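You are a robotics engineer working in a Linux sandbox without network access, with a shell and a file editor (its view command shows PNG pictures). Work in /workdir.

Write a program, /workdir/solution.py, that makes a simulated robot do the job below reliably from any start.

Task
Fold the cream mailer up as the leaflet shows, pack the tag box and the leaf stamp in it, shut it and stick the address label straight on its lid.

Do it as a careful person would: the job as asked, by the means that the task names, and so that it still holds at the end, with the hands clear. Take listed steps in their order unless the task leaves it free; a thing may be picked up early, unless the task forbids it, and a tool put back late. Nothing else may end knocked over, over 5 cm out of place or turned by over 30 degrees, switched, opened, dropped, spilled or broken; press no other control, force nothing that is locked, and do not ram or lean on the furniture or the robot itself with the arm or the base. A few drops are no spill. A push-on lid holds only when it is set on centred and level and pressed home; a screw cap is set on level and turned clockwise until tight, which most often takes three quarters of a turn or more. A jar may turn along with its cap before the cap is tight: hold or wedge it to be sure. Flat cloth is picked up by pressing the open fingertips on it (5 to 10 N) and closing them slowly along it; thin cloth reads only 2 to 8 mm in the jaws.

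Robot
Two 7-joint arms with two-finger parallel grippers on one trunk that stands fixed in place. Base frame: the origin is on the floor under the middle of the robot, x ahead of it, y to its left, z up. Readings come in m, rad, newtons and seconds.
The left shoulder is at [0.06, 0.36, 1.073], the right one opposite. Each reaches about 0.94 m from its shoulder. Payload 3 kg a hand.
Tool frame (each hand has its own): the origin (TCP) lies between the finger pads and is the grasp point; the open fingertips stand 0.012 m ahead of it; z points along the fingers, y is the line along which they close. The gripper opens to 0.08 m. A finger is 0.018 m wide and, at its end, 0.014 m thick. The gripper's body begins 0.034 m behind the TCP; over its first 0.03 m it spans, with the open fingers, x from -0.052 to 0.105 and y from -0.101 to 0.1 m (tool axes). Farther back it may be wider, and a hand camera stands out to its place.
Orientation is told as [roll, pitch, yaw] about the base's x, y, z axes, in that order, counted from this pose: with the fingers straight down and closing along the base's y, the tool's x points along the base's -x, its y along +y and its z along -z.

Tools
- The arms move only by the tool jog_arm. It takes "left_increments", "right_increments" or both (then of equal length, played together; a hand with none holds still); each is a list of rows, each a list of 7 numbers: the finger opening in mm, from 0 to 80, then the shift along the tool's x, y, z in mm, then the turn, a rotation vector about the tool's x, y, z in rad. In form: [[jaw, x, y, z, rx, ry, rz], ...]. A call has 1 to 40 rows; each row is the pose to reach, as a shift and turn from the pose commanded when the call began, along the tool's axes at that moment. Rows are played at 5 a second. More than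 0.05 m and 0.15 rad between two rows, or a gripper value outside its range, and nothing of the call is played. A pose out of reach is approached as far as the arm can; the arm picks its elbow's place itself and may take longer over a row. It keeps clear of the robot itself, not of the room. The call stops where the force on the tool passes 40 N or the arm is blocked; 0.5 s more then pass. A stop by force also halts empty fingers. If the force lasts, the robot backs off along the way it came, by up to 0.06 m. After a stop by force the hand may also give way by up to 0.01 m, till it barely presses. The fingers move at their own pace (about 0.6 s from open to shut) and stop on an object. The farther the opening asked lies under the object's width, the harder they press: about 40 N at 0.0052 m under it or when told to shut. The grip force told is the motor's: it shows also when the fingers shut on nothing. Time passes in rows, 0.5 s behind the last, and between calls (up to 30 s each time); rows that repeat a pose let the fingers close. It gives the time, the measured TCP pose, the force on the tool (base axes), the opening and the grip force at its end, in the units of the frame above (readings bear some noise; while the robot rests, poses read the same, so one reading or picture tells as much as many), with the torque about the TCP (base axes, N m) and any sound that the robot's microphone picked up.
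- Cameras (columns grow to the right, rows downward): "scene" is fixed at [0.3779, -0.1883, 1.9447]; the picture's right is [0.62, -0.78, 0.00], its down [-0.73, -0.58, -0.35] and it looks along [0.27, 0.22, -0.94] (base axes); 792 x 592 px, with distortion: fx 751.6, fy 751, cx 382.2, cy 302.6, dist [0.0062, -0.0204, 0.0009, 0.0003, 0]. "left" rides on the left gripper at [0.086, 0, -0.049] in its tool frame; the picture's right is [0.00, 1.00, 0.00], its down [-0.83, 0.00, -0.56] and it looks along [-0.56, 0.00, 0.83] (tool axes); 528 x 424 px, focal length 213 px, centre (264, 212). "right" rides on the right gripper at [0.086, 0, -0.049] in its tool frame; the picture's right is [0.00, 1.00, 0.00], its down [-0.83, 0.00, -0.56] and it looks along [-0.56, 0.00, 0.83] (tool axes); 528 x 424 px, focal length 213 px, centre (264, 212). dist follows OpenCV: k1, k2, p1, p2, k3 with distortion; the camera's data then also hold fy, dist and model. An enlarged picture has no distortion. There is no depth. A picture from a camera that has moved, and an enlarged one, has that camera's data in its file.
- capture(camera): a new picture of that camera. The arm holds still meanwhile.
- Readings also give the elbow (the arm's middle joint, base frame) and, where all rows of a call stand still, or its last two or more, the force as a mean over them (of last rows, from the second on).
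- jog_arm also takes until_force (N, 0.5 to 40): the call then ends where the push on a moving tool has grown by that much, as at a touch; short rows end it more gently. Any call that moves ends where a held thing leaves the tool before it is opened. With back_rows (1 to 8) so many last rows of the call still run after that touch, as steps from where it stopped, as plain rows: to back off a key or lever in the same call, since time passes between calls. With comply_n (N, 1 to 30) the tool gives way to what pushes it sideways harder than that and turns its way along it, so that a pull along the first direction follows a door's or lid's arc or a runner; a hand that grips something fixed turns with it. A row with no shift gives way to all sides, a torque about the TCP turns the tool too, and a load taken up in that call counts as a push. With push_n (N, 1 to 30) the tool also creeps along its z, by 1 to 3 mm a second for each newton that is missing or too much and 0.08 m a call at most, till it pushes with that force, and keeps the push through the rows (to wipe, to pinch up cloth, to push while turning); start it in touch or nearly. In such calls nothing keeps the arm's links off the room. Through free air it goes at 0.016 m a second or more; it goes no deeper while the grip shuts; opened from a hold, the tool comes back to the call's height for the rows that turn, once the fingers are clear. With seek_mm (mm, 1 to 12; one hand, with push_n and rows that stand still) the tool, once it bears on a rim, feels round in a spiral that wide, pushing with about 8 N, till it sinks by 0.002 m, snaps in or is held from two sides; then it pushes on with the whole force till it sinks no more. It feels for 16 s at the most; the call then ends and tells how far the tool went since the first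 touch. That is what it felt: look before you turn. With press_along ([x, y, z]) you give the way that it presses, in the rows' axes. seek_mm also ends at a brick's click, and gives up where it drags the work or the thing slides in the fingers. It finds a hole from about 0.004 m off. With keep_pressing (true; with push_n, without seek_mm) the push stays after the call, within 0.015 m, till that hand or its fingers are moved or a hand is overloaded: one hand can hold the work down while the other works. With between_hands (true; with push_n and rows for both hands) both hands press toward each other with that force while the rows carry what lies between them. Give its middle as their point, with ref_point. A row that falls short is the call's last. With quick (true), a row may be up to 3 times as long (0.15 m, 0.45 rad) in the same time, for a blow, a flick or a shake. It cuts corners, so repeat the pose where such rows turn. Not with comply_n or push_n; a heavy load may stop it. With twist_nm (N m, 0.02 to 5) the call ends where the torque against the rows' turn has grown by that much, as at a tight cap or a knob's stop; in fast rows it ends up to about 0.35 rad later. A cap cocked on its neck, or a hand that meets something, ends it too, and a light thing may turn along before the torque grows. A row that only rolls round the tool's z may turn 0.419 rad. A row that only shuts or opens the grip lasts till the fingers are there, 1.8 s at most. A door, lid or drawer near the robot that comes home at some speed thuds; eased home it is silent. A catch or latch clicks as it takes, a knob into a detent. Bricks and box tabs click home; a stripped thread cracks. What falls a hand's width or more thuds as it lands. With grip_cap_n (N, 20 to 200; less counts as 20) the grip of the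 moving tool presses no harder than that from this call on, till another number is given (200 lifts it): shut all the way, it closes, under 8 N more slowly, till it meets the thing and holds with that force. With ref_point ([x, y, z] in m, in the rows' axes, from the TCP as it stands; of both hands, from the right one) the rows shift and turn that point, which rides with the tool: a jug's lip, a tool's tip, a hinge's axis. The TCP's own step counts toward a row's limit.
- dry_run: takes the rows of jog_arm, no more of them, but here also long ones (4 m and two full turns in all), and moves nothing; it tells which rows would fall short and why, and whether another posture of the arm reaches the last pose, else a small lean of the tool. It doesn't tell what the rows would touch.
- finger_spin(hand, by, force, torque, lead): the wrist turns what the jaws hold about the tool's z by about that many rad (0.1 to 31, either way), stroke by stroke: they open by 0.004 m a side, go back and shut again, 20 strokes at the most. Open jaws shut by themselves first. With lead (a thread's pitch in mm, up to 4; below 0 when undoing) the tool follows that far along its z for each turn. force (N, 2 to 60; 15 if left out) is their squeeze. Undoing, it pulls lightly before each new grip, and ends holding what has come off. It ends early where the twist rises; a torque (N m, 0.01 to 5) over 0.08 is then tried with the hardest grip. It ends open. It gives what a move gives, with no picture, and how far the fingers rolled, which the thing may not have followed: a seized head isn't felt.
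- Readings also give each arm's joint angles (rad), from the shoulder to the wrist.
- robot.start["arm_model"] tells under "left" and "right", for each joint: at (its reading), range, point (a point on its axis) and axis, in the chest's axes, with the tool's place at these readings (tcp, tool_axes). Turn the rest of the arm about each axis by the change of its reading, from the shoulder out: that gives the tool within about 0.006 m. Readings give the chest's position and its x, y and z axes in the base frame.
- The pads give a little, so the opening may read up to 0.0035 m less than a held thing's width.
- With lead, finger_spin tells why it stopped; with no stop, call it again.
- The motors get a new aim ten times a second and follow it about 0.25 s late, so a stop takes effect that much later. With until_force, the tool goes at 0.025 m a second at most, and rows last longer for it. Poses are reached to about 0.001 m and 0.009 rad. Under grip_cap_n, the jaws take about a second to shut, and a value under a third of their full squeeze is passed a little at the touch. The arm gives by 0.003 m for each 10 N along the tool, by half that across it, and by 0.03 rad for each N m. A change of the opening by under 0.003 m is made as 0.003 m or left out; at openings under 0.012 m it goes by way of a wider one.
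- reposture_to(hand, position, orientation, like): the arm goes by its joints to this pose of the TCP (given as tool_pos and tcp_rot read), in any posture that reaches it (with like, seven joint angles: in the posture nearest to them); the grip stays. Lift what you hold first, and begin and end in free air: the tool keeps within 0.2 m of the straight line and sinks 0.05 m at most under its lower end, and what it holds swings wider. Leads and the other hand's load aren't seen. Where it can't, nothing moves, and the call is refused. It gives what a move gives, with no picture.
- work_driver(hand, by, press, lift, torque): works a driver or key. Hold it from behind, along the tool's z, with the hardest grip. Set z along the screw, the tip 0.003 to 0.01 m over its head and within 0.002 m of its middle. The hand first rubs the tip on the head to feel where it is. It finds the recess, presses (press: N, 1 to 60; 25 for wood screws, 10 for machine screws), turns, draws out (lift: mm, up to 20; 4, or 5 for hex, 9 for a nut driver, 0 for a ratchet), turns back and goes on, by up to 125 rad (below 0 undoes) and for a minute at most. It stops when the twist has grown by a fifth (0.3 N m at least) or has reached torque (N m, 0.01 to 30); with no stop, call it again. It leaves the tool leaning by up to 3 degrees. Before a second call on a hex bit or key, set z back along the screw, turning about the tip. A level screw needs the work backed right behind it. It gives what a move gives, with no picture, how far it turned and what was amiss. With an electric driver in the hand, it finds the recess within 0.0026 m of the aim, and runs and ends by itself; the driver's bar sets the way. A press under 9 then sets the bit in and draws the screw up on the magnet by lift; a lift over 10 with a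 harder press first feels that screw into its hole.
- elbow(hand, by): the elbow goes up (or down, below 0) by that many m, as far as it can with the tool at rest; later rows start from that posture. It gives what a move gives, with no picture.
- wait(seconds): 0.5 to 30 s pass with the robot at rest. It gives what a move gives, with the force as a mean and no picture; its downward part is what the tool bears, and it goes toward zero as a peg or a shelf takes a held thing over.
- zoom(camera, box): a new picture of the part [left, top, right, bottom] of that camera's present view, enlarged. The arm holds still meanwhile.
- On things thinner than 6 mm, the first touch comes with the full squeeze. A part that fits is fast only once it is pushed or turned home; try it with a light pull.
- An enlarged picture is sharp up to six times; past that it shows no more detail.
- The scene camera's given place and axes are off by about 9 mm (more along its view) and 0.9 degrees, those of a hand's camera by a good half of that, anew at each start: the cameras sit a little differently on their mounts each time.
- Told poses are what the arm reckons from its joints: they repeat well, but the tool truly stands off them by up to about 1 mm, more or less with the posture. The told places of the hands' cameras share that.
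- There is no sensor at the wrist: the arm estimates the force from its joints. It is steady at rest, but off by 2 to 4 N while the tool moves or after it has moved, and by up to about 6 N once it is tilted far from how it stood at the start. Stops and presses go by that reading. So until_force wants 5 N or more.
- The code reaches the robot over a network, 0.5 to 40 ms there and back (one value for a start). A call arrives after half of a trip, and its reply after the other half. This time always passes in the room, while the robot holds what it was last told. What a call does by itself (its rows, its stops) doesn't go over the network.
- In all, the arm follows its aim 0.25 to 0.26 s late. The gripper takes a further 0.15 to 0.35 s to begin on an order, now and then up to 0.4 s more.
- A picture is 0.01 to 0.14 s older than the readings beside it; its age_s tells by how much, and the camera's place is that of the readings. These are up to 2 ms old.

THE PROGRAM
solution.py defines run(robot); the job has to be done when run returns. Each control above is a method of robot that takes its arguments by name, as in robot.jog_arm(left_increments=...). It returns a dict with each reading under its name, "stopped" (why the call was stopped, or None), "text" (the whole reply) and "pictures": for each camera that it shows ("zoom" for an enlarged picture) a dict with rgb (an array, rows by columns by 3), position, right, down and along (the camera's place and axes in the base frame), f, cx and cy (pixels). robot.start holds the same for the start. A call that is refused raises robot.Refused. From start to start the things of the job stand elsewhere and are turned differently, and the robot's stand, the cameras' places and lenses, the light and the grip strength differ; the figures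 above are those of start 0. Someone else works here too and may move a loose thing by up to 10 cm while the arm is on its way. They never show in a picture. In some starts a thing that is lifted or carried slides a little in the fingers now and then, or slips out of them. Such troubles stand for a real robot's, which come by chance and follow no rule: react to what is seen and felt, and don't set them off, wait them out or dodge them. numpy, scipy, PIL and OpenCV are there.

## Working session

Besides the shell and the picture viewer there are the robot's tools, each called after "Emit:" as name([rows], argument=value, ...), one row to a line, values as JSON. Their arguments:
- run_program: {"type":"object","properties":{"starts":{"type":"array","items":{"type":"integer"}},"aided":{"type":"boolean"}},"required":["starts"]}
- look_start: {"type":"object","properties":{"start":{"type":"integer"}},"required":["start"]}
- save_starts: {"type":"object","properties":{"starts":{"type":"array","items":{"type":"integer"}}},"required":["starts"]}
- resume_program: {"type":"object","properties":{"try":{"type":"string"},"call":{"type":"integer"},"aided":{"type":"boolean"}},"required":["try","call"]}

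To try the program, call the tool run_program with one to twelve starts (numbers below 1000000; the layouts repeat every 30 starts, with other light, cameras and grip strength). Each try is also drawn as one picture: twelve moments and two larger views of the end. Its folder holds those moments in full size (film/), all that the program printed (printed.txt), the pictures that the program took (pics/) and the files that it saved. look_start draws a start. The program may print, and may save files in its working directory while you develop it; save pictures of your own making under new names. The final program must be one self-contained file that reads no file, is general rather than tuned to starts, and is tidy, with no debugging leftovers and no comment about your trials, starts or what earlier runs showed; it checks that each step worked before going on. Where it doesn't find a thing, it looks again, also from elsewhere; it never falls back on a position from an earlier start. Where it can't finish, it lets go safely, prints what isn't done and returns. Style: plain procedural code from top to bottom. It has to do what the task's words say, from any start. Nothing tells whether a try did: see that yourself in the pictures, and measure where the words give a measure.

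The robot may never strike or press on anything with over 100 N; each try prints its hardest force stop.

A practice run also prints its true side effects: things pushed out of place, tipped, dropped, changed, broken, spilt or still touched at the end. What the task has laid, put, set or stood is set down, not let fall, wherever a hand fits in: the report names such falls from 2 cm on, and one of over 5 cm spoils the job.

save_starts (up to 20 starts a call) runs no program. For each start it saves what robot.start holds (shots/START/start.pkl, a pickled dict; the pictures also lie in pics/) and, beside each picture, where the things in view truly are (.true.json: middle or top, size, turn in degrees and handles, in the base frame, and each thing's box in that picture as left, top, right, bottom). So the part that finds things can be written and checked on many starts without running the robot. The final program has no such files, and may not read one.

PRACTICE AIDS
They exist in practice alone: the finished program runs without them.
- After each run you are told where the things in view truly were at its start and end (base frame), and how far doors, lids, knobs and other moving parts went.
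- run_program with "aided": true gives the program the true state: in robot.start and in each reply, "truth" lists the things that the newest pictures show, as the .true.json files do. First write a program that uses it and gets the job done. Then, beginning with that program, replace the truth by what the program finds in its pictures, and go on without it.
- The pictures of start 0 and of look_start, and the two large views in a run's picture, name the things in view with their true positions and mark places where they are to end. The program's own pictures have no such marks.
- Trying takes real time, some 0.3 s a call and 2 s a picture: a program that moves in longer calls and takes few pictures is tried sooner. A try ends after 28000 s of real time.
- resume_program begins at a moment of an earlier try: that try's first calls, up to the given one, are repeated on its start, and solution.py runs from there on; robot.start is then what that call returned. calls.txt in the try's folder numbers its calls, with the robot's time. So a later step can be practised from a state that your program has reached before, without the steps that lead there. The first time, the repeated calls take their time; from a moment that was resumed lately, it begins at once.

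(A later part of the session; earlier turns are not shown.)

```bash
cd /workdir; cat dev/motion.py dev/model.py dev/kin.py
```

```text
import re

import numpy as np
from scipy.optimize import least_squares
from scipy.spatial.transform import Rotation

U, V, W = np.eye(3)
DOWNWARD = np.diag([-1.0, 1.0, -1.0])
HAND = {1: 'left', -1: 'right'}
TIP = 12.0
FINGER = 14.0
CARD = 2.7
state = {}


class Trouble(Exception):
    """A step that cannot be finished."""


def vec(*xyz):
    return np.array(xyz, float)


def unit(v):
    return np.asarray(v, float) / np.linalg.norm(v)


def turn(axis, degrees):
    return Rotation.from_rotvec(unit(axis) * np.radians(degrees)).as_matrix()


def cos(degrees):
    return np.cos(np.radians(degrees))


def sin(degrees):
    return np.sin(np.radians(degrees))


# ---------------------------------------------------------------- arm motion
# Lengths are in mm. A pose is (TCP position, tool axes, jaw opening) in the base frame.

def begin(robot):
    state.update(robot=robot, reading=robot.start, aim={})
    state['arms'] = robot.start['arm_model']
    state['chest'] = 1000 * np.array(robot.start['chest position']), np.array(robot.start['chest axes']).T
    for s in HAND:
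        state['aim'][s] = measured(s)


def measured(s):
    reading, hand = state['reading'], HAND[s]
    axes = Rotation.from_euler('xyz', reading[hand + '_tcp_rot']).as_matrix() @ DOWNWARD
    jaw = float(np.clip(1000 * reading[hand + '_gripper_width'], 0, 80))
    return 1000 * np.array(reading[hand + '_tool_pos']), axes, jaw


def force(s):
    return np.array(state['reading'][HAND[s] + '_ft_force'])


def as_row(s, pose):
    origin, axes, _ = state['aim'][s]
    shift = axes.T @ (pose[0] - origin)
    spin = Rotation.from_matrix(axes.T @ pose[1]).as_rotvec()
    return [float(x) for x in (pose[2], *shift, *spin)]


def rows_through(s, poses, speed=200.0):
    """Poses five a second that lead from the present aim through the given ones."""
    rows, last = [], state['aim'][s]
    for pose in poses:
        spin = Rotation.from_matrix(last[1].T @ pose[1]).as_rotvec()
        count = max(np.linalg.norm(pose[0] - last[0]) / (speed / 5), np.linalg.norm(spin) / 0.14, 1)
        count = int(np.ceil(count - 1e-6))
        for k in np.arange(1, count + 1) / count:
            rows.append((last[0] + k * (pose[0] - last[0]), last[1] @ Rotation.from_rotvec(k * spin).as_matrix(), pose[2]))
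        last = pose
    return rows


def play(paths, loose=False, **options):
    """Play rows for one or both hands; return why the robot stopped early, or None.

    With `loose`, the rows go on when card that the fingers were only pushing gets away from them.
    """
    count = max(len(rows) for rows in paths.values())
    paths = {s: rows + rows[-1:] * (count - len(rows)) for s, rows in paths.items()}
    first, repeats, state['heard'] = 0, 0, ''
    while first < count:
        batch = {s: rows[first:first + 40] for s, rows in paths.items()}
        increments = {HAND[s] + '_increments': [as_row(s, pose) for pose in rows] for s, rows in batch.items()}
        state['reading'] = state['robot'].jog_arm(**increments, **options)
        text, stopped = state['reading']['text'], state['reading']['stopped']
        heard = state['heard'] + ''.join(line for line in text.splitlines() if line.startswith('heard'))
        for s, rows in batch.items():
            state['aim'][s] = rows[-1]
        trace(batch)
        if stopped:
            recover(batch)
        state['heard'] = heard
        if stopped and loose and 'held thing' in stopped and repeats < 4:
            first += int(re.search(r'stopped in row (\d+)', text).group(1)) - 1
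            repeats += 1
        elif stopped or 'out of reach' in text:
            return stopped or 'out of reach'
        else:
            first += 40
    return None


def recover(moved):
    """After a stop the robot aims at where its hands are; a hand that was holding the work presses again."""
    wanted = state['aim']
    state['aim'] = {s: (*measured(s)[:2], wanted[s][2]) for s in HAND}
    for s in HAND:
        if s not in moved and np.linalg.norm(wanted[s][0] - state['aim'][s][0]) > 3 and not state.get('recovering'):
            state['recovering'] = True
            move(s, wanted[s], speed=15, loose=True)
            state['recovering'] = False


def move(s, *poses, speed=200.0, **options):
    return play({s: rows_through(s, poses, speed)}, **options)


def move_both(routes, speed=200.0):
    return play({s: rows_through(s, poses, speed) for s, poses in routes.items()})


def pause(seconds):
    state['reading'] = state['robot'].wait(seconds=seconds)


def elbow_up(s):
    state['reading'] = state['robot'].elbow(hand=HAND[s], by=0.1)
    trace({s: [state['aim'][s]]})


def jaws(s, opening, **options):
    move(s, *[(*state['aim'][s][:2], opening)] * 2, **options)
    return measured(s)[2]


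def shifted(pose, shift, jaw=None):
    return pose[0] + np.asarray(shift, float), pose[1], pose[2] if jaw is None else jaw


def raised(pose, height):
    """The pose with its TCP at least that high over the table."""
    return shifted(pose, W * max(0.0, state['origin'][2] + height - pose[0][2]))


def travel(goals, height=150.0):
    """Take hands straight up, across at the given height and to above their goals."""
    return move_both({s: [raised(state['aim'][s], height), raised(goal, height)] for s, goal in goals.items()})


# ---------------------------------------------------------------- poses in the mailer's frame
# u runs from the front wall to the lid, v to the left, w up; the origin is under the middle of the base.

def hand_axes(camera, toward=U, lean=0.0):
    """A hand pointing down with its camera on the given side, its body then leant toward a direction."""
    upright = np.column_stack([camera, np.cross(-W, camera), -W])
    return turn(np.cross(W, toward), lean) @ upright


def pose_at(point, axes, jaw=0.0, side=None, reach=0.0, depth=TIP):
    """The pose that puts a spot of the fingers on a point.

    The spot lies `depth` ahead of the TCP and `reach` from it along the jaws, toward `side`.
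    """
    tcp = np.asarray(point, float) - depth * axes[:, 2]
    if side is not None:
        tcp = tcp - reach * axes[:, 1] * np.sign(axes[:, 1] @ side)
    return state['origin'] + state['frame'] @ tcp, state['frame'] @ axes, float(jaw)


def touching(point, push, axes, jaw=0.0):
    """The pose in which the fingertips, pushing in the given direction, just touch a point."""
    n = axes.T @ unit(push)
    corner = vec(5, FINGER + jaw / 2, 0) * np.tanh(n / 0.1) + vec(0, 0, TIP - 4) + 4 * vec(n[0], 0, n[2]) / max(np.hypot(n[0], n[2]), 0.2)
    return pose_at(point - axes @ corner, axes, jaw, depth=0.0)


def local(point):
    return state['frame'].T @ (point - state['origin'])


def on_flap(hinge, out, up, angle, radius, behind=0.0):
    """A point of a flap that is folded by `angle`, `behind` its middle plane on the outer side."""
    return hinge + radius * (cos(angle) * out + sin(angle) * up) + behind * (sin(angle) * out - cos(angle) * up)


# ---------------------------------------------------------------- the mailer's panels
# Each panel: its parent, a point of its crease, the way it points when flat, and its outline (u, v).
MID = CARD / 2


def mirrored(half):
    return half + [(u, -v) for u, v in reversed(half)]


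PANELS = {
    'base': (None, None, None, mirrored([(-59, 93), (59, 93)])),
    'front': ('base', (-59, 0), -U, mirrored([(-108, 0), (-111, 7), (-118, 10), (-118, 90), (-59, 90)])),
    'back': ('base', (59, 0), U, mirrored([(59, 90), (118, 90)])),
    'lid': ('back', (118, 0), U, mirrored([(118, 82.6), (233, 82.6)])),
    'tuck': ('lid', (233, 0), U, mirrored([(233, 77.6), (268, 77.6), (280.7, 72.3), (286, 59.6)])),
}
for s in HAND:
    EAR = [(62, 90), (116.5, 90), (114.5, 121), (101, 146), (66, 146)]
    WING = [(120.5, 82.6), (226, 82.6), (224, 112), (209, 132.4), (169, 132.4), (147, 121), (131, 104)]
    PANELS['front ear', s] = 'front', (0, s * 90), s * V, [(-u, s * v) for u, v in EAR]
    PANELS['back ear', s] = 'back', (0, s * 90), s * V, [(u, s * v) for u, v in EAR]
    PANELS['wing', s] = 'lid', (0, s * 82.6), s * V, [(u, s * v) for u, v in WING]
    PANELS['outer', s] = 'base', (0, s * 93), s * V, [(-60.6, s * 93), (-60.6, s * 152), (60.6, s * 152), (60.6, s * 93)]
    PANELS['top', s] = ('outer', s), (0, s * 152), s * V, [(-56, s * 152), (-56, s * 159), (56, s * 159), (56, s * 152)]
    PANELS['inner', s] = ('top', s), (0, s * 159), s * V, [(-56, s * 159), (-53.5, s * 217), (53.5, s * 217), (56, s * 159)]


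def folded(name, points, angles):
    """Where points of the flat blank that belong to a panel lie once the creases are turned."""
    points = np.asarray(points, float)
    parent, crease, out, _ = PANELS[name]
    if parent is None:
        return points
    pivot = vec(*crease, MID)
    return folded(parent, (points - pivot) @ turn(np.cross(out, W), angles.get(name, 0.0)).T + pivot, angles)


def outline(name, angles, height=MID):
    return folded(name, [(u, v, height) for u, v in PANELS[name][3]], angles)


# ---------------------------------------------------------------- arm postures

def arm_points(s, joints):
    """Points on the seven joint axes, then the TCP and the tool's axes, for given joint angles."""
    model = state['arms'][HAND[s]]
    spin, shift, points = np.eye(3), np.zeros(3), []
    for angle, rest, point, axis in zip(joints, model['at'], model['point'], model['axis']):
        point = 1000 * np.array(point)
        points.append(spin @ point + shift)
        step = Rotation.from_rotvec(unit(axis) * (angle - rest)).as_matrix()
        spin, shift = spin @ step, spin @ (point - step @ point) + shift
    points.append(spin @ (1000 * np.array(model['tcp'])) + shift)
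    origin, chest = state['chest']
    return np.array(points) @ chest.T + origin, chest @ spin @ np.array(model['tool_axes']).T


def posture_for(s, pose, swivel=10.0):
    """Joint angles that reach a pose with the elbow up and swung outward by about `swivel` degrees."""
    limits = np.array(state['arms'][HAND[s]]['range'])

    def misfit(joints):
        points, axes = arm_points(s, joints)
        along = unit(points[4] - points[0])
        outward = s * unit(np.cross(W, along))
        elbow = points[3] - points[0]
        swung = np.degrees(np.arctan2(elbow @ outward, elbow @ (s * np.cross(along, outward))))
        twist = Rotation.from_matrix(axes.T @ pose[1]).as_rotvec()
        return np.r_[points[7] - pose[0], 300 * twist, 0.1 * (swung - swivel), 0.3 * joints[[0, 2, 4]]]

    fits = [least_squares(misfit, [0.2, 0.4, 0.0, 2.0, 0.0, 0.7, roll], bounds=(limits[:, 0] + 0.1, limits[:, 1] - 0.1), max_nfev=40) for roll in (0.0, -2.0)]
    return min(fits, key=lambda fit: fit.cost).x
```

```bash
cd /workdir; cat dev/debug.py dev/fold.py; sed -n '/^def run/,$p' runs/048_start2/solution.py
```

```text
# ---------------------------------------------------------------- development only
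import builtins
np.set_printoptions(precision=1, suppress=True, linewidth=200)
def log(*a):
    with open('log.txt', 'a') as f: builtins.print(*a, file=f)
HAND_BOXES = [((-14, 14), (-101, 101), (-50, -34)), ((-24, 24), (-101, 101), (-70, -50)), ((-31, 31), (-101, 101), (-100, -70)), ((-52, -30), (-16, 16), (-85, -45)), ((76, 107), (-15, 15), (-76, -44)), ((20, 80), (-8, 8), (-80, -60)), ((-45, 45), (-45, 45), (-200, -100)), ((-9, 9), (-25, 25), (-34, 12))]
_g = np.linspace(0, 1, 7); _G = np.array(np.meshgrid(_g, _g, _g)).reshape(3, -1).T
HAND_PTS = np.vstack([np.array(b)[:, 0] + _G * np.diff(np.array(b))[:, 0] for b in HAND_BOXES])
def hand_gap(a, b):
    best = 1e9
    for p, q in ((a, b), (b, a)):
        X = (HAND_PTS @ p[1].T + p[0] - q[0]) @ q[1]
        for bx in HAND_BOXES:
            bx = np.array(bx, float); d = np.maximum(bx[:, 0] - X, X - bx[:, 1])
            best = min(best, np.where((d > 0).any(1), np.linalg.norm(np.maximum(d, 0), axis=1), d.max(1)).min())
    return best
def arm_text():
    pts = {}; out = ''
    for s in HAND:
        q = state['reading'][HAND[s] + '_joint angles']; p, A = arm_points(s, q)
        along = unit(p[4] - p[0]); outward = s * unit(np.cross(W, along)); el = p[3] - p[0]
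        out += f" sw{np.degrees(np.arctan2(el @ outward, el @ (s * np.cross(along, outward)))):.0f}/{q[4]:.1f},{q[5]:.1f},{q[6]:.1f}"
        k = np.linspace(0, 1, 15)[:, None]; pts[s] = np.vstack([a + k * (b - a) for a, b in ((p[2], p[3]), (p[3], p[4]), (p[4], p[6] - 107 * A[:, 2]), (p[6] - 107 * A[:, 2], p[6]))])
    d = np.linalg.norm(pts[1][:, None] - pts[-1][None], axis=2); i, j = np.unravel_index(d.argmin(), d.shape)
    return out + f" arms{d.min():.0f}({i / 15:.1f},{j / 15:.1f})"
def trace(batch):
    r = state['reading']; state['calls'] = state.get('calls', 0) + 1
    n = len(next(iter(batch.values())))
    gap = min(hand_gap(*[batch[s][k] if s in batch else state['aim'][s] for s in HAND]) for k in range(n - 1, -1, -3))
    out = f"  t{r['time_s']:.0f}"
    for s in batch:
        m = measured(s); e = state['frame'].T @ (m[0] - batch[s][-1][0]); ea = np.degrees(Rotation.from_matrix(m[1].T @ batch[s][-1][1]).magnitude())
        out += f" {HAND[s][0].upper()}{np.round(local(m[0])).astype(int)}" + (f" e{e}" if np.abs(e).max() > 1.2 else '') + (f" ea{ea:.1f}" if ea > 1.2 else '') + (f" F{np.round(state['frame'].T @ force(s)).astype(int)}" if np.linalg.norm(force(s)) > 4 else '') + (f" j{m[2]:.1f}" if m[2] > .3 else '')
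    for s in HAND:
        if s not in batch and np.linalg.norm(force(s)) > 5: out += f" ({HAND[s][0]}F{np.round(state['frame'].T @ force(s)).astype(int)})"
    if state.get('arm_log'): out += arm_text()
    extra = [l for l in r['text'].split('\n') if not l.startswith(('time_s', 'left_', 'right_', 'chest', 'left joints', 'right joints', 'stops so far'))]
    log(out + (f" GAP{gap:.0f}" if gap < 15 else ''), *[x.replace(' (the readings are from after the stop); the commanded pose is now the measured one', '').replace('the force on the tool passed its limit at', 'force') for x in extra])
    if 'out of reach' in r['text'] and state.get('strict', True): snap('short'); raise SystemExit
SHORT = {'front wall': 'F', 'back wall': 'B', 'lid': 'lid', 'tuck': 'tuck', 'front ear': 'fe', 'back ear': 'be', 'outer wall': 'o', 'wall top': 't', 'inner wall': 'i', 'lid wing': 'wg'}
def read_truth(truth, adopt=True):
    t = {x['name']: x for x in truth}; state.setdefault('true', {}).update(t)
    ang = {}
    for n, x in t.items():
        if 'now' in x and n.startswith('cream mailer '):
            n = n[13:]; p = ''
            if n.startswith(('left ', 'right ')): p = n[0].upper(); n = n.split(' ', 1)[1]
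            ang[p + SHORT.get(n, n)] = x['now']
    state.setdefault('true_angles', {}).update(ang)
    head = ''
    if 'cream mailer' in t:
        m = t['cream mailer']; a = m['yaw'] + 90
        for k1, k2, off in (('cream mailer left outer wall', 'cream mailer right outer wall', -90),):
            if k1 in t and k2 in t:
                d = np.array(t[k1]['pivot']) - t[k2]['pivot']; a = np.degrees(np.arctan2(d[1], d[0])) + off
        o = vec(m['centre'][0] * 1000, m['centre'][1] * 1000, 740)
        if 'origin' in state: head = f"d{local(o)[:2]} dyaw {a - np.degrees(np.arctan2(state['frame'][1, 0], state['frame'][0, 0])):.1f} z{m['centre'][2] * 1000 - 741:.0f} tilt {m['tilt']}"
        if adopt: state['origin'] = o; state['frame'] = turn(W, a)
    return head + ' ' + ' '.join(f"{k}={v:.0f}" for k, v in sorted(ang.items()) if abs(v) > 1.5)
def snap(tag, c=(20, 0, 50), size=230, adopt=False):
    if 'scene' not in state: state['scene'] = state['robot'].capture(camera='scene')['pictures']['scene']
    pic = state['scene']
    d = (state['origin'] + state['frame'] @ vec(*c)) / 1000 - pic['position']; z = d @ pic['along']
    x, y = pic['cx'] + pic['f'] * (d @ pic['right']) / z, pic['cy'] + pic['f'] * (d @ pic['down']) / z
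    k = size / 1000 * pic['f'] / z
    r = state['robot'].zoom(camera='scene', box=[int(max(0, x - k)), int(max(0, y - k * .75)), int(min(791, x + k)), int(min(591, y + k * .75))])
    log('#', tag, read_truth(r.get('truth', []), adopt))
def eye(s, tag):
    r = state['robot'].capture(camera=HAND[s]); log('#', tag, read_truth(r.get('truth', []), False))
def dev_begin(robot):
    if 'arm_model' not in robot.start: robot.start = dict(robot.wait(seconds=0.5), arm_model=ARM_MODEL)
    begin(robot)
    for s in HAND:
        if robot.start[HAND[s] + '_grasp_force'] > 15: state['aim'][s] = (*state['aim'][s][:2], 0.0)
    r = robot.capture(camera='scene'); state['scene'] = r['pictures']['scene']; read_truth(r['truth'])
    if 'origin' not in state: read_truth(robot.capture(camera='left')['truth'])
    snap('begin', adopt=True)
ARM_MODEL = {'left': {'at': [0.4496, -0.03543, 0.09582, 2.1759, 0.00332, 1.00007, 0.54419], 'range': [[-2.86234, 2.86234], [-1.72788, 1.72788], [-2.86234, 2.86234], [0.10472, 3.03687], [-2.86234, 2.86234], [-0.57596, 3.12414], [-3.64774, 2.07694]], 'point': [[0.06, 0.36, 0.0], [0.06, 0.36, 0.0], [0.0499, 0.3649, 0.3158], [0.1204, 0.3221, 0.3187], [0.4351, 0.1317, 0.181], [0.4351, 0.1317, 0.181], [0.5105, 0.0862, 0.0741]], 'axis': [[0.0, 0.0, -1.0], [0.4346, 0.9006, 0.0], [0.0319, -0.0154, -0.9994], [0.5187, 0.8549, 0.0034], [-0.7208, 0.4352, 0.5395], [0.5172, 0.8559, 0.0005], [-0.001, 0.0, 1.0]], 'slides': [False, False, False, False, False, False, False], 'tcp': [0.5106, 0.0862, -0.0259], 'tool_axes': [[-1.0, -0.0006, -0.001], [-0.0006, 1.0, 0.0], [0.001, 0.0, -1.0]]}, 'right': {'at': [0.07365, -0.07871, 0.08378, 2.21081, 0.00698, 1.00863, 0.15237], 'range': [[-2.86234, 2.86234], [-1.72788, 1.72788], [-2.86234, 2.86234], [0.10472, 3.03687], [-2.86234, 2.86234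], [-0.57596, 3.12414], [-3.64774, 2.07694]], 'point': [[0.06, -0.36, 0.0], [0.06, -0.36, 0.0], [0.0352, -0.3618, 0.315], [0.1165, -0.3489, 0.3215], [0.481, -0.292, 0.1868], [0.481, -0.292, 0.1868], [0.568, -0.2786, 0.0798]], 'axis': [[0.0, 0.0, 1.0], [-0.0736, 0.9973, 0.0], [-0.0784, -0.0058, 0.9969], [-0.1566, 0.9876, -0.0066], [0.8365, 0.1291, -0.5326], [-0.1529, 0.9882, -0.0006], [0.0006, -0.0005, -1.0]], 'slides': [False, False, False, False, False, False, False], 'tcp': [0.5681, -0.2787, -0.0202], 'tool_axes': [[-1.0, -0.0012, -0.0006], [-0.0012, 1.0, -0.0005], [0.0006, -0.0005, -1.0]]}}
def dry(name, seq):
    cur = dict(state['aim']); rows = {s: [] for s in HAND}; gap = 1e9
    for step in seq:
        cur.update(step)
        for s in HAND: rows[s].append(as_row(s, cur[s]))
        gap = min(gap, hand_gap(cur[1], cur[-1]))
    try: t = state['robot'].dry_run(left_increments=rows[1], right_increments=rows[-1])['text']
    except Exception as e: t = str(e)
    log('DRY', name, f'gap{gap:.0f}', t[:330].replace('\n', ' | '))


# ---------------------------------------------------------------- folding



def pin(s, point, axes, jaw=60, height=150, depth=7.5):
    """Press the blank onto the table with both fingertips."""
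    lowest = 7 * abs(axes[2, 0]) + (FINGER + jaw / 2) * abs(axes[2, 1])
    target = pose_at(point + lowest * W, axes, jaw)
    travel({s: target}, height)
    move(s, shifted(target, 12 * W), shifted(target, 6 * W))
    move(s, shifted(target, -depth * W), speed=15)


def unpin(s):
    move(s, shifted(state['aim'][s], 15 * W), speed=60)


def feel_floor(s, spot, camera):
    """How high the table reads under this hand's fingertips."""
    tip = pose_at(spot, hand_axes(camera))
    travel({s: tip})
    move(s, shifted(tip, 12 * W), shifted(tip, 4 * W))
    for _ in range(3):
        move(s, shifted(tip, 2.5 * W))
        stopped = move(s, shifted(tip, -1.5 * W), speed=3)
        floor = local(measured(s)[0])[2] - TIP
        move(s, shifted(tip, 4 * W))
        if not stopped:
            break
    state['floor', s] = floor


def lift_edge(s, hinge, out, length, camera, squeeze=3.5, top=80, feel=4.5, bear_down=0.0):
    """Raise a flap off the table by pushing a finger's corner against its edge."""
    axes = hand_axes(camera)

    def corner(point):
        return pose_at(point, axes, side=-out, reach=FINGER)

    edge = hinge + length * out + (state['floor', s] - MID) * W
    if np.linalg.norm(local(state['aim'][s][0]) - edge) > 45:
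        travel({s: corner(edge + 10 * out)})
    move(s, corner(edge + 10 * out + 12 * W), corner(edge + 10 * out + 4 * W))
    move(s, corner(edge + 8 * out + 1.6 * W), corner(edge + 3 * out + 1.6 * W), speed=12)
    skim = (1.6 + 0.5 - (local(measured(s)[0])[2] - TIP - state['floor', s])) * W
    move(s, corner(edge + 2 * out + skim), corner(edge - feel * out + skim), speed=8)
    if bear_down:
        move(-s, shifted(state['aim'][-s], -bear_down * W), speed=15)
    slack = (local(measured(s)[0]) - edge) @ out - FINGER
    log('   height', round(local(measured(s)[0])[2] - TIP - state['floor', s], 2), 'slack', round(slack, 2))
    start = hinge + slack * out + (state['floor', s] + 0.2) * W
    move(s, *[corner(on_flap(start, out, W, angle, length - squeeze, 0.8)) for angle in (0, 3, *np.linspace(10, top, top // 8))])
    snap('lifted')


def release_edge(s, hinge, out, length, top=80):
    axes = state['frame'].T @ state['aim'][s][1]
    move(s, *[pose_at(on_flap(hinge, out, W, angle, length + gap), axes, side=-out, reach=FINGER) for angle, gap in ((top - 4, 12), (top - 25, 35))], speed=100)


def fold_flat(s, hinge, out, length, camera, lean, angle, hold):
    """Push a raised flap right over and keep it there so that the crease sets."""
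    axes = hand_axes(camera, out, lean)

    def corner(point):
        return pose_at(point, axes, side=-out, reach=FINGER)

    under = [hinge + length * (cos(a) * out + sin(a) * W) - 13 * W - 4 * out for a in range(35, 76, 10)]
    over = [on_flap(hinge, out, W, a, 42, MID) for a in np.linspace(85, angle, 9)]
    entry = hinge + (length + 6) * out + 14 * W
    move(s, corner(entry + 12 * out + 50 * W), corner(entry))
    move(s, *[corner(p) for p in [hinge + (length - 6) * out + 14 * W] + under + over], speed=50)
    snap('flat')
    pause(hold)
    back = [on_flap(hinge, out, W, a, r, MID) for a, r in ((130, 42), (110, 42), (90, 42), (70, 48), (70, 80))]
    move(s, *[corner(p) for p in back], speed=80)


def crease_side(s):
    """Stand up the back ear and raise the inner wall on one side."""
    travel({s: pose_at(vec(84, s * 190, 0), hand_axes(-U)), -s: pose_at(vec(-10, -s * 120, 0), hand_axes(-s * V, -s * V, 25))})
    pin(-s, vec(-10, -s * 40, CARD), hand_axes(-s * V, -s * V, 25))
    ear = vec(84, s * 90, MID)
    lift_edge(s, ear, s * V, 56, -U)
    pause(2.0)
    release_edge(s, ear, s * V, 56)
    snap('ear lifted')
    fold_flat(s, ear, s * V, 56, -U, 20, 152, 10.0)
    snap('ear set')
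    lift_edge(s, vec(0, s * 159, MID), s * V, 58, -U)
    pause(6.0)
    release_edge(s, vec(0, s * 159, MID), s * V, 58)
    snap('inner lifted')
    unpin(-s)
    move_both({k: [raised(state['aim'][k], 150)] for k in HAND})


def press(s, point, axes, jaw=0.0, depth=9.0, height=150):
    """Hold the blank down with one fingertip."""
    target = touching(point, -W, axes, jaw)
    travel({s: target}, height)
    move(s, shifted(target, 12 * W), shifted(target, 4 * W))
    move(s, shifted(target, -depth * W), speed=15)


def push_over(s, hinge, out, length, angle, hold):
    """Scoop up a slightly raised flap with the narrow side of the fingers, push it right over and let the crease set."""
    def axes(a):
        return hand_axes(out, out, np.interp(a, (60, 150), (12, 27)))

    def under(a, gap=0.0):
        tip = on_flap(hinge, out, W, a, length - np.interp(a, (20, 50), (4, 1)), MID) + gap * out + 9 * axes(a)[:, 0] + 13 * axes(a)[:, 2]
        return pose_at(tip + max(0, 4 - tip[2]) * W, axes(a))

    def over(a):
        return touching(on_flap(hinge, out, W, a, np.interp(a, (85, 125, 150), (48, 52, 47)), MID), -on_flap(0, out, W, a, 0, 1), axes(a))

    move(s, shifted(under(12, 25), 25 * W), shifted(under(12, 14), 4 * W), under(12, 10))
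    move(s, *map(under, range(12, 77, 8)), *map(over, np.linspace(85, angle, 9)), speed=40)
    snap('flat')
    pause(hold)
    move(s, *map(over, (130, 110, 90, 75)), shifted(over(75), state['frame'] @ (20 * out + 30 * W)), speed=80)


def stand_front_wall():
    hinge = vec(-59, 24, MID)
    travel({-1: pose_at(vec(10, -200, 0), hand_axes(-V))})
    feel_floor(1, vec(-142, 24, 0), V)
    press(-1, vec(10, -40, CARD), turn(V, 20) @ hand_axes(U, -V, 20), depth=11.5)
    lift_edge(1, hinge, -U, 59, V, squeeze=5.5, top=50, feel=10)
    pause(3)
    release_edge(1, hinge, -U, 59, 50)
    snap('released')
    hinge = hinge + 4 * U - 28 * V
    push_over(1, hinge, -U, 59, 148, 14.0)
    snap('front set')
    unpin(-1)
    move_both({k: [raised(state['aim'][k], 150)] for k in HAND})


def let_go(s, opening=30, back=50):
    jaws(s, opening)
    move(s, shifted(state['aim'][s], -back * state['aim'][s][1][:, 2]))


def fold_front_ear(s):
    """Sweep a front ear round until it nearly lies on the front wall, while the other hand holds that wall."""
    grip = pose_at(vec(-59, -s * 54, 38), hand_axes(-s * V, -s * V, 15), 30)
    axes = hand_axes(s * V, s * V, 8)
    hinge = vec(-59, s * 90, 37)

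    def sweep(angle, radius=38):
        return touching(on_flap(hinge, s * V, U, angle, radius, MID), -on_flap(0, s * V, U, angle, 0, 1), axes)

    start = shifted(sweep(0), state['frame'] @ (-18 * U))
    travel({-s: grip, s: start}, 110)
    move(-s, grip)
    jaws(-s, 0)
    move(s, start)
    path = [sweep(a) for a in (*range(0, 150, 10), 153)]
    move(s, *path, speed=60)
    snap('ear flat')
    pause(10)
    move(s, *path[:6:-1], raised(path[7], 110), speed=100)
    snap('ear set')


def swing_back_wall(s, start, end, lean):
    """Grip a standing back ear and turn it, with the wall, about the wall's crease."""
    def held(angle, jaw):
        return pose_at(on_flap(vec(59, s * 90, MID), U, W, angle, 33, -41), hand_axes(-U, U, lean + start - angle), jaw, depth=0.0)

    grip = held(start, 34)
    move(s, shifted(grip, -40 * grip[1][:, 2]), grip, speed=120)
    jaws(s, 0)
    move(s, *[held(angle, 0) for angle in np.linspace(start, end, 13)], speed=60)


def hold_lid(s):
    """Grip the upright lid by its top corner."""
    grip = pose_at(vec(61, s * 86, 158), hand_axes(s * V, s * V, 48), 64, depth=0.0)
    move(s, shifted(grip, -70 * grip[1][:, 2]), grip, speed=150)
    jaws(s, 0)


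def roll_over(s):
    """Stand a side wall up and roll it over the ears."""
    hinge = vec(-6, s * 93, MID)

    def pulled(outer, inner, jaw=0.0, radius=36):
        point = hinge
        for angle, length in ((outer, 59), ((outer + inner) / 2, 7), (inner, radius)):
            point = on_flap(point, s * V, W, angle, length)
        return pose_at(point, hand_axes(-U, s * V, 90 - inner), jaw, depth=TIP)

    upright = hand_axes(-U)

    def inner_finger(v, w, jaw, reach):
        return pose_at(vec(-6, s * v, w), upright, jaw, side=-s * V, reach=jaw / 2 + reach)

    grip = shifted(pulled(0, 64, 70), -2 * W)
    above = shifted(grip, -50 * grip[1][:, 2])
    move(s, raised(state['aim'][s], 150), raised(above, 150), above, grip)
    jaws(s, 0)
    snap('inner gripped')
    move(s, *[pulled(outer, min(64 + outer, 112)) for outer in range(0, 91, 6)], speed=80)
    snap('chain up')
    pause(4)
    jaws(s, 60)
    move(s, inner_finger(75, 135, 70, FINGER), inner_finger(165, 135, 70, FINGER), inner_finger(165, 88, 70, FINGER))
    snap('behind')
    top = vec(0, 90, 60)

    def over(angle, radius, jaw, reach):
        _, v, w = on_flap(top, W, -V, angle, radius, 3)
        return inner_finger(v, w, jaw, reach)

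    move(s, *[over(a, 45 + a / 13, 70, FINGER) for a in range(0, 91, 10)], speed=80)
    snap('a90')
    closing = [over(a, 38, min(70, 38 * sin(a) + 3 * abs(cos(a)) + 6 + 0.4 * (135 - a)), 0) for a in np.linspace(90, 135, 7)]
    move(s, *closing, speed=60, loose=True)

    def astride(w, jaw, v=90.5):
        return pose_at(vec(-6, s * v, w), upright, jaw)

    move(s, astride(33, 28, 83), astride(27, 20), astride(25, 16), astride(19, 16), speed=20, loose=True)
    snap('astride')
    jaws(s, 8, loose=True)
    move(s, astride(6, 8), speed=10, loose=True)
    snap('pressed')
    jaws(s, 11.5, loose=True)
    move(s, astride(5, 11.5), speed=5, loose=True)
    move(s, astride(30, 24), astride(110, 24), speed=100, loose=True)
    snap('rolled')


def hold_front_wall(s, press=0.0):
    grip = pose_at(vec(-60, s * 54, 38), hand_axes(s * V, s * V, 15), 30)
    travel({s: grip}, 110)
    move(s, grip)
    jaws(s, 0)
    if press:
        move(s, shifted(state['aim'][s], -press * W), speed=15)


def pack(centre, heading, width, height, v):
    """Carry a thing from the board into the box."""
    along = vec(cos(heading), sin(heading), 0)
    axes = hand_axes(-along)
    grip = centre + (height / 2 - 9 + TIP) * W, axes, width + 24.0
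    travel({-1: grip}, 130)
    move(-1, shifted(grip, 25 * W))
    move(-1, grip, speed=60)
    held = jaws(-1, 0)
    place = pose_at(vec(2, v, 18), hand_axes(-U))
    travel({-1: place}, 130)
    move(-1, shifted(place, 15 * W), speed=120)
    move(-1, place, speed=30)
    jaws(-1, held + 7)
    move(-1, raised(state['aim'][-1], 130))


def fold_wing(s, lid_u=65):
    axes = hand_axes(s * V, s * V, 65)
    hinge = vec(lid_u, s * 82.6, 122)

    def sweep(angle, give, radius=40):
        return touching(on_flap(hinge + give * U, s * V, -U, angle, radius, MID), -on_flap(0, s * V, -U, angle, 0, 1), axes)

    start = shifted(sweep(0, 0), state['frame'] @ (22 * U))
    aside = shifted(start, state['frame'] @ (s * 40 * V))
    move(s, raised(state['aim'][s], 140), shifted(aside, state['frame'] @ (-70 * U + 10 * W)), aside, start)
    path = [sweep(a, -9 * cos(a)) for a in (*range(0, 150, 10), 154)]
    move(s, *path[:5], speed=60); snap('wing 40')
    move(s, *path[5:10], speed=60); snap('wing 90')
    move(s, *path[10:], speed=60)
    snap('wing flat')
    pause(10)
    move(s, *path[:7:-1], shifted(path[8], state['frame'] @ (s * 50 * V)), speed=100)
    snap('wing set')
def run(robot):
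    dev_begin(robot)
    state['aim'][1]=(*state['aim'][1][:2],40.0)
    move(1, raised(state['aim'][1],110))
    hold_front_wall(1, 5)
    jaws(-1,40); state['aim'][-1]=shifted(state['aim'][-1], -10.5*W)
    move(-1, shifted(state['aim'][-1], 10*W-70*state['aim'][-1][1][:,2]))
    snap('swapped', adopt=True)
    move(-1, pose_at(vec(-6,-200,150), hand_axes(-U,-V,25),70))
    roll_over(-1)
    let_go(1,26,60)
    move(1, pose_at(vec(-30,230,130), hand_axes(V,V,15),26))
    r=robot.capture(camera='scene'); read_truth(r['truth'], False); snap('box', adopt=True)
    move(-1, (vec(450,-290,920), DOWNWARD, 60.0)); eye(-1,'items')
    for name,width,height,v in (('tag box',48,17,28),('leaf stamp',45,18,-30)):
        x=state['true'][name]; log(x)
        pack(1000*vec(*x['centre']), (x['yaw']+45)%90-45, width, height, v)
        eye(-1,'packed'); log(local(1000*vec(*state['true'][name]['centre'])), state['true'][name])
    move(-1, pose_at(vec(-10,-150,140), hand_axes(-V,-V,30),0))
    hold_front_wall(1, 5)
    fold_wing(-1)
    let_go(1,26,60)
    move(1, pose_at(vec(-30,170,140), hand_axes(V,V,45),0))
    move(-1, pose_at(vec(-59,-120,140), hand_axes(-V,-V,15),30))
    hold_front_wall(-1, 5)
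    fold_wing(1)
    let_go(-1,26,60)
    move(-1, pose_at(vec(-59,-200,140), hand_axes(-V,-V,15),30))
    snap('end')
```

```bash
cd /workdir; cut -c1-200 runs/048_start2/log.txt; cat runs/048_start2/calls.txt | tail -90 | cut -c1-100 | head -100
```

```text
# begin d[0. 0.] dyaw 0.0 z1 tilt 0 B=86 F=88 Lbe=90 Lfe=90 Li=91 Lo=90 Lt=89 Rbe=90 lid=4
  t308 L[ -6  92 110] j40.6 (rF[ 3  2 22])
  t311 L[-60  57 110] j30.4 (rF[ 2  2 22])
  t312 L[-60  57  50] j30.4 (rF[ 2  1 22])
  t313 L[-60  57  50] j2.8 (rF[ 2  1 22])
  t314 L[-60  57  49] e[ 0.2 -0.4  4. ] F[-2  0 12] j2.8 (rF[ 2  1 22])
  t316 R[ 62 -86 157] j39.7 (lF[-2  0 14])
  t318 R[  60 -137  204] e[-1.9  1.8  0.9] j39.7 (lF[ 0 -2 13])
# swapped d[0. 0.] dyaw 0.0 z1 tilt 0 B=87 F=90 Lbe=90 Lfe=90 Li=91 Lo=90 Lt=89 Rfe=90
  t321 R[  -8 -204  162] e[-1.8  1.3  1.4] F[2 1 3] j69.8 (lF[-1 -2 12])
  t323 R[ -10 -179   48] e[-3.7 -0.1  1.5] j69.8 (lF[-2  1 13])
  t325 R[ -10 -179   48] e[-3.7 -0.3  1.3] j2.5 (lF[-2  0 12])
# inner gripped d[0. 0.] dyaw -0.2 z1 tilt 0 F=90 Lbe=90 Lfe=90 Li=91 Lo=90 Lt=89 Rbe=90 Rfe=90 Ri=55 Ro=3 Rt=6
  t329 R[ -8 -77 112] e[-1.5 -3.5 -0.1] F[  0 -10   3] j2.5 (lF[ 0  3 13]) GAP-14
# chain up d[0.9 3. ] dyaw 0.8 z1 tilt 0 F=90 Lfe=90 Li=91 Lo=90 Lt=89 Rbe=90 Rfe=90 Ri=27 Ro=86
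  t336 R[ -8 -78 111] e[-2.1 -4.  -0.4] j60.5 (lF[ 0  3 12]) GAP-14
  t338 R[  -9 -214  102] e[-2.6  0.2  1.8] j70.4 (lF[ 0  2 13])
# behind d[0.9 2. ] dyaw 0.5 z1 tilt 0 B=87 F=90 Lbe=90 Lfe=90 Li=91 Lo=90 Lt=89 Ri=41 Ro=47 Rt=2
  t342 R[ -9 -87  76] e[-3.1  0.2  1.4] j70.4 (lF[ 0  2 12])
# a90 d[0.9 2. ] dyaw 0.5 z1 tilt 0 F=90 Lfe=90 Li=91 Lo=90 Lt=89 Rbe=90 Rfe=90 Ri=85 Ro=90 Rt=12
  t344 R[ -9 -78  48] e[-2.7  0.5  1. ] j35.0 (lF[ 0  1 12]) GAP7
  t346 R[-10 -87  35] e[-3.7  3.6  4. ] F[4 2 0] j15.5 GAP8 stopped in row 8 (right hand): the held thing left the tool; the commanded pose is now the measured one
  t347 L[-59  56  48] e[ 0.5 -0.8  3.8] F[-1 -1 12] j2.8 GAP6
  t348 R[ -7 -88  33] e[-1.   2.8  2.3] F[0 7 1] j15.5 (lF[ 0 -3 12]) GAP11
# astride d[ 0. -1.] dyaw 0.2 z0 tilt 0 B=87 F=90 Lbe=90 Lfe=90 Li=91 Lo=90 Lt=88 Rbe=90 Rfe=90 Ri=128 Ro=91 Rt=43
  t349 R[ -7 -89  32] F[1 4 1] j10.9 (lF[ 0 -3 12]) GAP11
  t351 R[ -6 -90  31] e[ 0.3  0.7 12.7] F[-7 -4 26] j9.6 (lF[ 1 -3 11]) GAP11
# pressed d[0. 0.] dyaw 0.5 z0 tilt 0 B=88 F=90 Lbe=90 Lfe=90 Li=91 Lo=90 Lt=88 Rbe=90 Rfe=90 Ri=118 Ro=90 Rt=61
  t353 R[ -5 -89  31] e[ 1.1  1.1 13.1] F[2 3 4] j11.5 (lF[-1 -2 12]) GAP11
  t354 R[ -5 -88  30] e[ 1.1  2.2 12.9] F[-2  0 26] j11.5 (lF[ 0 -2 11]) GAP11
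  t356 R[ -6 -91 123] j23.6 (lF[-1 -3 12])
# rolled d[ 0. -1.] dyaw 0.5 z1 tilt 0 F=90 Lfe=90 Li=91 Lo=90 Lt=88 Rbe=89 Rfe=89 Ri=73 Ro=52 Rt=34
  t358 L[-59  56  48] e[ 0.9 -0.9  3.8] j25.7
  t359 L[-60  72 102] j25.7
  t360 L[-30 234 142] j25.7
# box d[0. 0.] dyaw 0.2 z0 tilt 0 B=88 F=90 Lo=90 Lt=88 Rbe=89 Rfe=89 Ri=73 Ro=52 Rt=34
  t363 R[ -52 -424  181] e[1.4 0.4 1.3] j59.5
# items d[0. 0.] dyaw -0.2 z0 tilt 0 Lfe=90 Li=91 Lo=90 Lt=88
{'name': 'tag box', 'centre': [0.445, -0.241, 0.757], 'size': [0.09, 0.048, 0.017], 'yaw': 5.0, 'tilt': 0, 'foot_top_z': [0.749, 0.766]}
  t364 R[ -59 -375  130] e[ 1.4  0.7 -0.1] j71.6
  t365 R[ -59 -376   54] j71.6
  t366 R[ -59 -375   29] e[1.1 1.2 0.7] j71.6
  t368 R[ -59 -375   29] j46.2
  t372 R[  3  28 130] j46.2
  t375 R[ 2 28 45] j46.2
  t376 R[ 2 28 31] j46.2
  t377 R[ 2 28 31] j53.0
  t378 R[  2  28 130] F[-1  3  2] j53.0
# packed d[0. 0.] dyaw -0.2 z0 tilt 0 B=88 F=90 Lfe=90 Li=91 Lo=90 Lt=88 Rbe=89 Rfe=89 Ri=73
[ 1.1 28.  11. ] {'name': 'tag box', 'centre': [0.519, 0.161, 0.751], 'size': [0.09, 0.048, 0.017], 'yaw': -2.0, 'tilt': 0, 'foot_top_z': [0.743, 0.76]}
{'name': 'leaf stamp', 'centre': [0.454, -0.341, 0.758], 'size': [0.045, 0.045, 0.018], 'yaw': -81.0, 'tilt': 0, 'foot_top_z': [0.749, 0.767]}
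  t382 R[ -47 -476  131] e[0.8 0.  1.4] j69.1
  t382 R[ -47 -476   56] e[ 1.1 -0.1  1.3] j69.1
  t384 R[ -47 -476   30] j69.1
  t385 R[ -47 -476   31] j44.0
  t389 R[  2 -30 130] F[2 0 4] j44.0
  t390 R[  3 -30  46] j44.0
  t391 R[  2 -29  32] e[0.3 1.  1.9] F[0 2 6] j44.0
  t393 R[  2 -29  32] e[0.4 0.8 1.7] F[-3  2  8] j51.2
  t394 R[  1 -30 130] j51.2
# packed d[0. 0.] dyaw -0.2 z0 tilt 0 B=88 F=90 Lt=88 Rbe=89 Rfe=89 Ri=73 Ro=45 Rt=34
[  1.9 -29.   12. ] {'name': 'leaf stamp', 'centre': [0.518, 0.104, 0.752], 'size': [0.045, 0.045, 0.018], 'yaw': -92.0, 'tilt': 0, 'foot_top_z': [0.743, 0.761]}
  t397 R[  -9 -155  151] F[2 4 2]
  t398 L[-60  56 110] j29.8
  t399 L[-60  57  49] j29.8
  t401 L[-60  57  49] j2.8
  t402 L[-60  57  49] e[ 0.2 -0.3  4.4] F[-3  2 15] j2.8
  t404 R[ 103 -130  126] (lF[-2  2 15])
  t406 R[  50 -132  122] e[ 2.7 -4.4  1.5] F[ 7 -6  4] (lF[-3  1 15])
# wing 40 d[-1. -1.] dyaw -0.3 z2 tilt 1 F=91 Lfe=90 Li=91 Lo=90 Lt=88 Rbe=89 Rfe=89 Ri=75 Ro=45 Rt=34 Rwg=20 lid=13
  t408 R[ 25 -98 121] (lF[-1  1 13])
# wing 90 d[-1. -0.] dyaw 0.3 z1 tilt 1 F=91 Lfe=90 Li=91 Lo=90 Lt=88 Rbe=89 Rfe=89 Ri=83 Ro=49 Rt=37 Rwg=89
  t410 R[ 40 -61 121] (lF[-2  2 14])
# wing flat d[0. 0.] dyaw 0.8 z0 tilt 0 B=87 F=90 Lfe=90 Li=91 Lo=90 Lt=88 Rbe=89 Ri=73 Rt=34 Rwg=158 lid=-3
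  t423 R[  38 -154  122] (lF[-1  1 12])
# wing set d[0. 0.] dyaw 0.9 z1 tilt 0 B=87 F=90 Lfe=90 Li=91 Lo=90 Lt=88 Rbe=89 Rfe=89 Ri=73 Ro=47 Rt=34 Rwg=97
  t425 L[-59  57  49] e[ 0.6 -0.2  4.3] j25.7
  t426 L[-60  73 102] j25.7
  t427 L[-30 178 149]
  t429 R[ -58 -124  152] j30.1
  t430 R[-59 -56 115] e[0.7 1.4 4.7] ea1.6 F[ 0  0 10] j30.1
  t431 R[-60 -56  50] j30.1
  t433 R[-59 -57  50] j2.8
  t434 R[-59 -57  50] e[0.9 0.1 4.9] F[0 0 9] j2.8
  t436 L[102 130 126] (rF[-1  1 10])
  t438 L[ 48 130 121] e[ 0.1  2.2 -0.2] (rF[-2 -1 11])
# wing 40 d[-0.  1.] dyaw 0.6 z1 tilt 0 F=90 Li=92 Lo=90 Lt=88 Lwg=30 Rbe=89 Rfe=89 Ri=73 Ro=46 Rt=34 Rwg=154 lid=6
  t439 L[ 25  98 121] (rF[ 0  1 10])
# wing 90 d[1. 1.] dyaw -0.0 z0 tilt 0 F=90 Lfe=90 Li=92 Lo=90 Lt=88 Lwg=92 Rbe=89 Rfe=89 Ri=73 Ro=46 Rt=34
  t441 L[ 40  60 121] F[-4  1 -1] (rF[ 1  1 10])
# wing flat d[1. 0.] dyaw -0.3 z1 tilt 0 F=90 Li=92 Lo=90 Lt=88 Lwg=156 Rbe=89 Rfe=89 Ri=73 Ro=46 Rt=34 lid=-3
  t454 L[ 37 154 121] (rF[-1  0  9])
# wing set d[-0.  1.] dyaw 0.3 z0 tilt 0 B=86 F=90 Lfe=90 Li=92 Lo=90 Lt=88 Lwg=91 Rbe=89 Rfe=89 Ri=73 Ro=45 Rt=34
  t456 R[-59 -57  49] e[ 0.9 -0.   4.5] j25.7
  t457 R[-60 -73 102] j25.7
  t458 R[ -59 -203  152] j29.8
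# end d[5.8 5.2] dyaw 3.7 z0 tilt 0 B=86 Lfe=90 Li=92 Lo=90 Lt=88 Lwg=90 Rfe=89 Ri=72 Ro=45 Rt=34
187 317.9 s jog_arm
188 317.9 s zoom
189 320.8 s jog_arm
190 323.3 s jog_arm
191 325.0 s jog_arm
192 325.1 s zoom
193 328.8 s jog_arm
194 328.8 s zoom
195 333.3 s wait
196 336.3 s jog_arm
197 338.4 s jog_arm
198 338.5 s zoom
199 341.8 s jog_arm
200 341.8 s zoom
201 343.8 s jog_arm
202 346.3 s jog_arm
203 347.2 s jog_arm
204 348.1 s jog_arm
205 348.1 s zoom
206 349.2 s jog_arm
207 351.2 s jog_arm
208 351.2 s zoom
209 353.1 s jog_arm
210 353.8 s jog_arm
211 355.5 s jog_arm
212 355.6 s zoom
213 357.7 s jog_arm
214 358.7 s jog_arm
215 360.2 s jog_arm
216 360.2 s capture
217 360.2 s zoom
218 363.3 s jog_arm
219 363.4 s capture
220 364.5 s jog_arm
221 365.4 s jog_arm
222 366.5 s jog_arm
223 368.4 s jog_arm
224 372.5 s jog_arm
225 374.6 s jog_arm
226 375.7 s jog_arm
227 377.0 s jog_arm
228 378.1 s jog_arm
229 378.2 s capture
230 381.5 s jog_arm
231 382.4 s jog_arm
232 383.5 s jog_arm
233 385.4 s jog_arm
234 388.9 s jog_arm
235 390.2 s jog_arm
236 391.4 s jog_arm
237 392.7 s jog_arm
238 393.8 s jog_arm
239 393.8 s capture
240 396.8 s jog_arm
241 398.5 s jog_arm
242 399.4 s jog_arm
243 400.8 s jog_arm
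244 401.7 s jog_arm
245 404.2 s jog_arm
246 406.1 s jog_arm
247 406.1 s zoom
248 407.8 s jog_arm
249 407.9 s zoom
250 409.8 s jog_arm
251 409.8 s zoom
252 420.4 s wait
253 423.1 s jog_arm
254 423.1 s zoom
255 424.9 s jog_arm
256 425.9 s jog_arm
257 427.4 s jog_arm
258 429.4 s jog_arm
259 430.5 s jog_arm
260 431.4 s jog_arm
261 432.8 s jog_arm
262 433.7 s jog_arm
263 435.6 s jog_arm
264 437.5 s jog_arm
265 437.5 s zoom
266 439.3 s jog_arm
267 439.3 s zoom
268 441.2 s jog_arm
269 441.2 s zoom
270 451.8 s wait
271 454.5 s jog_arm
272 454.5 s zoom
273 456.3 s jog_arm
274 457.2 s jog_arm
275 458.5 s jog_arm
276 458.5 s zoom
```

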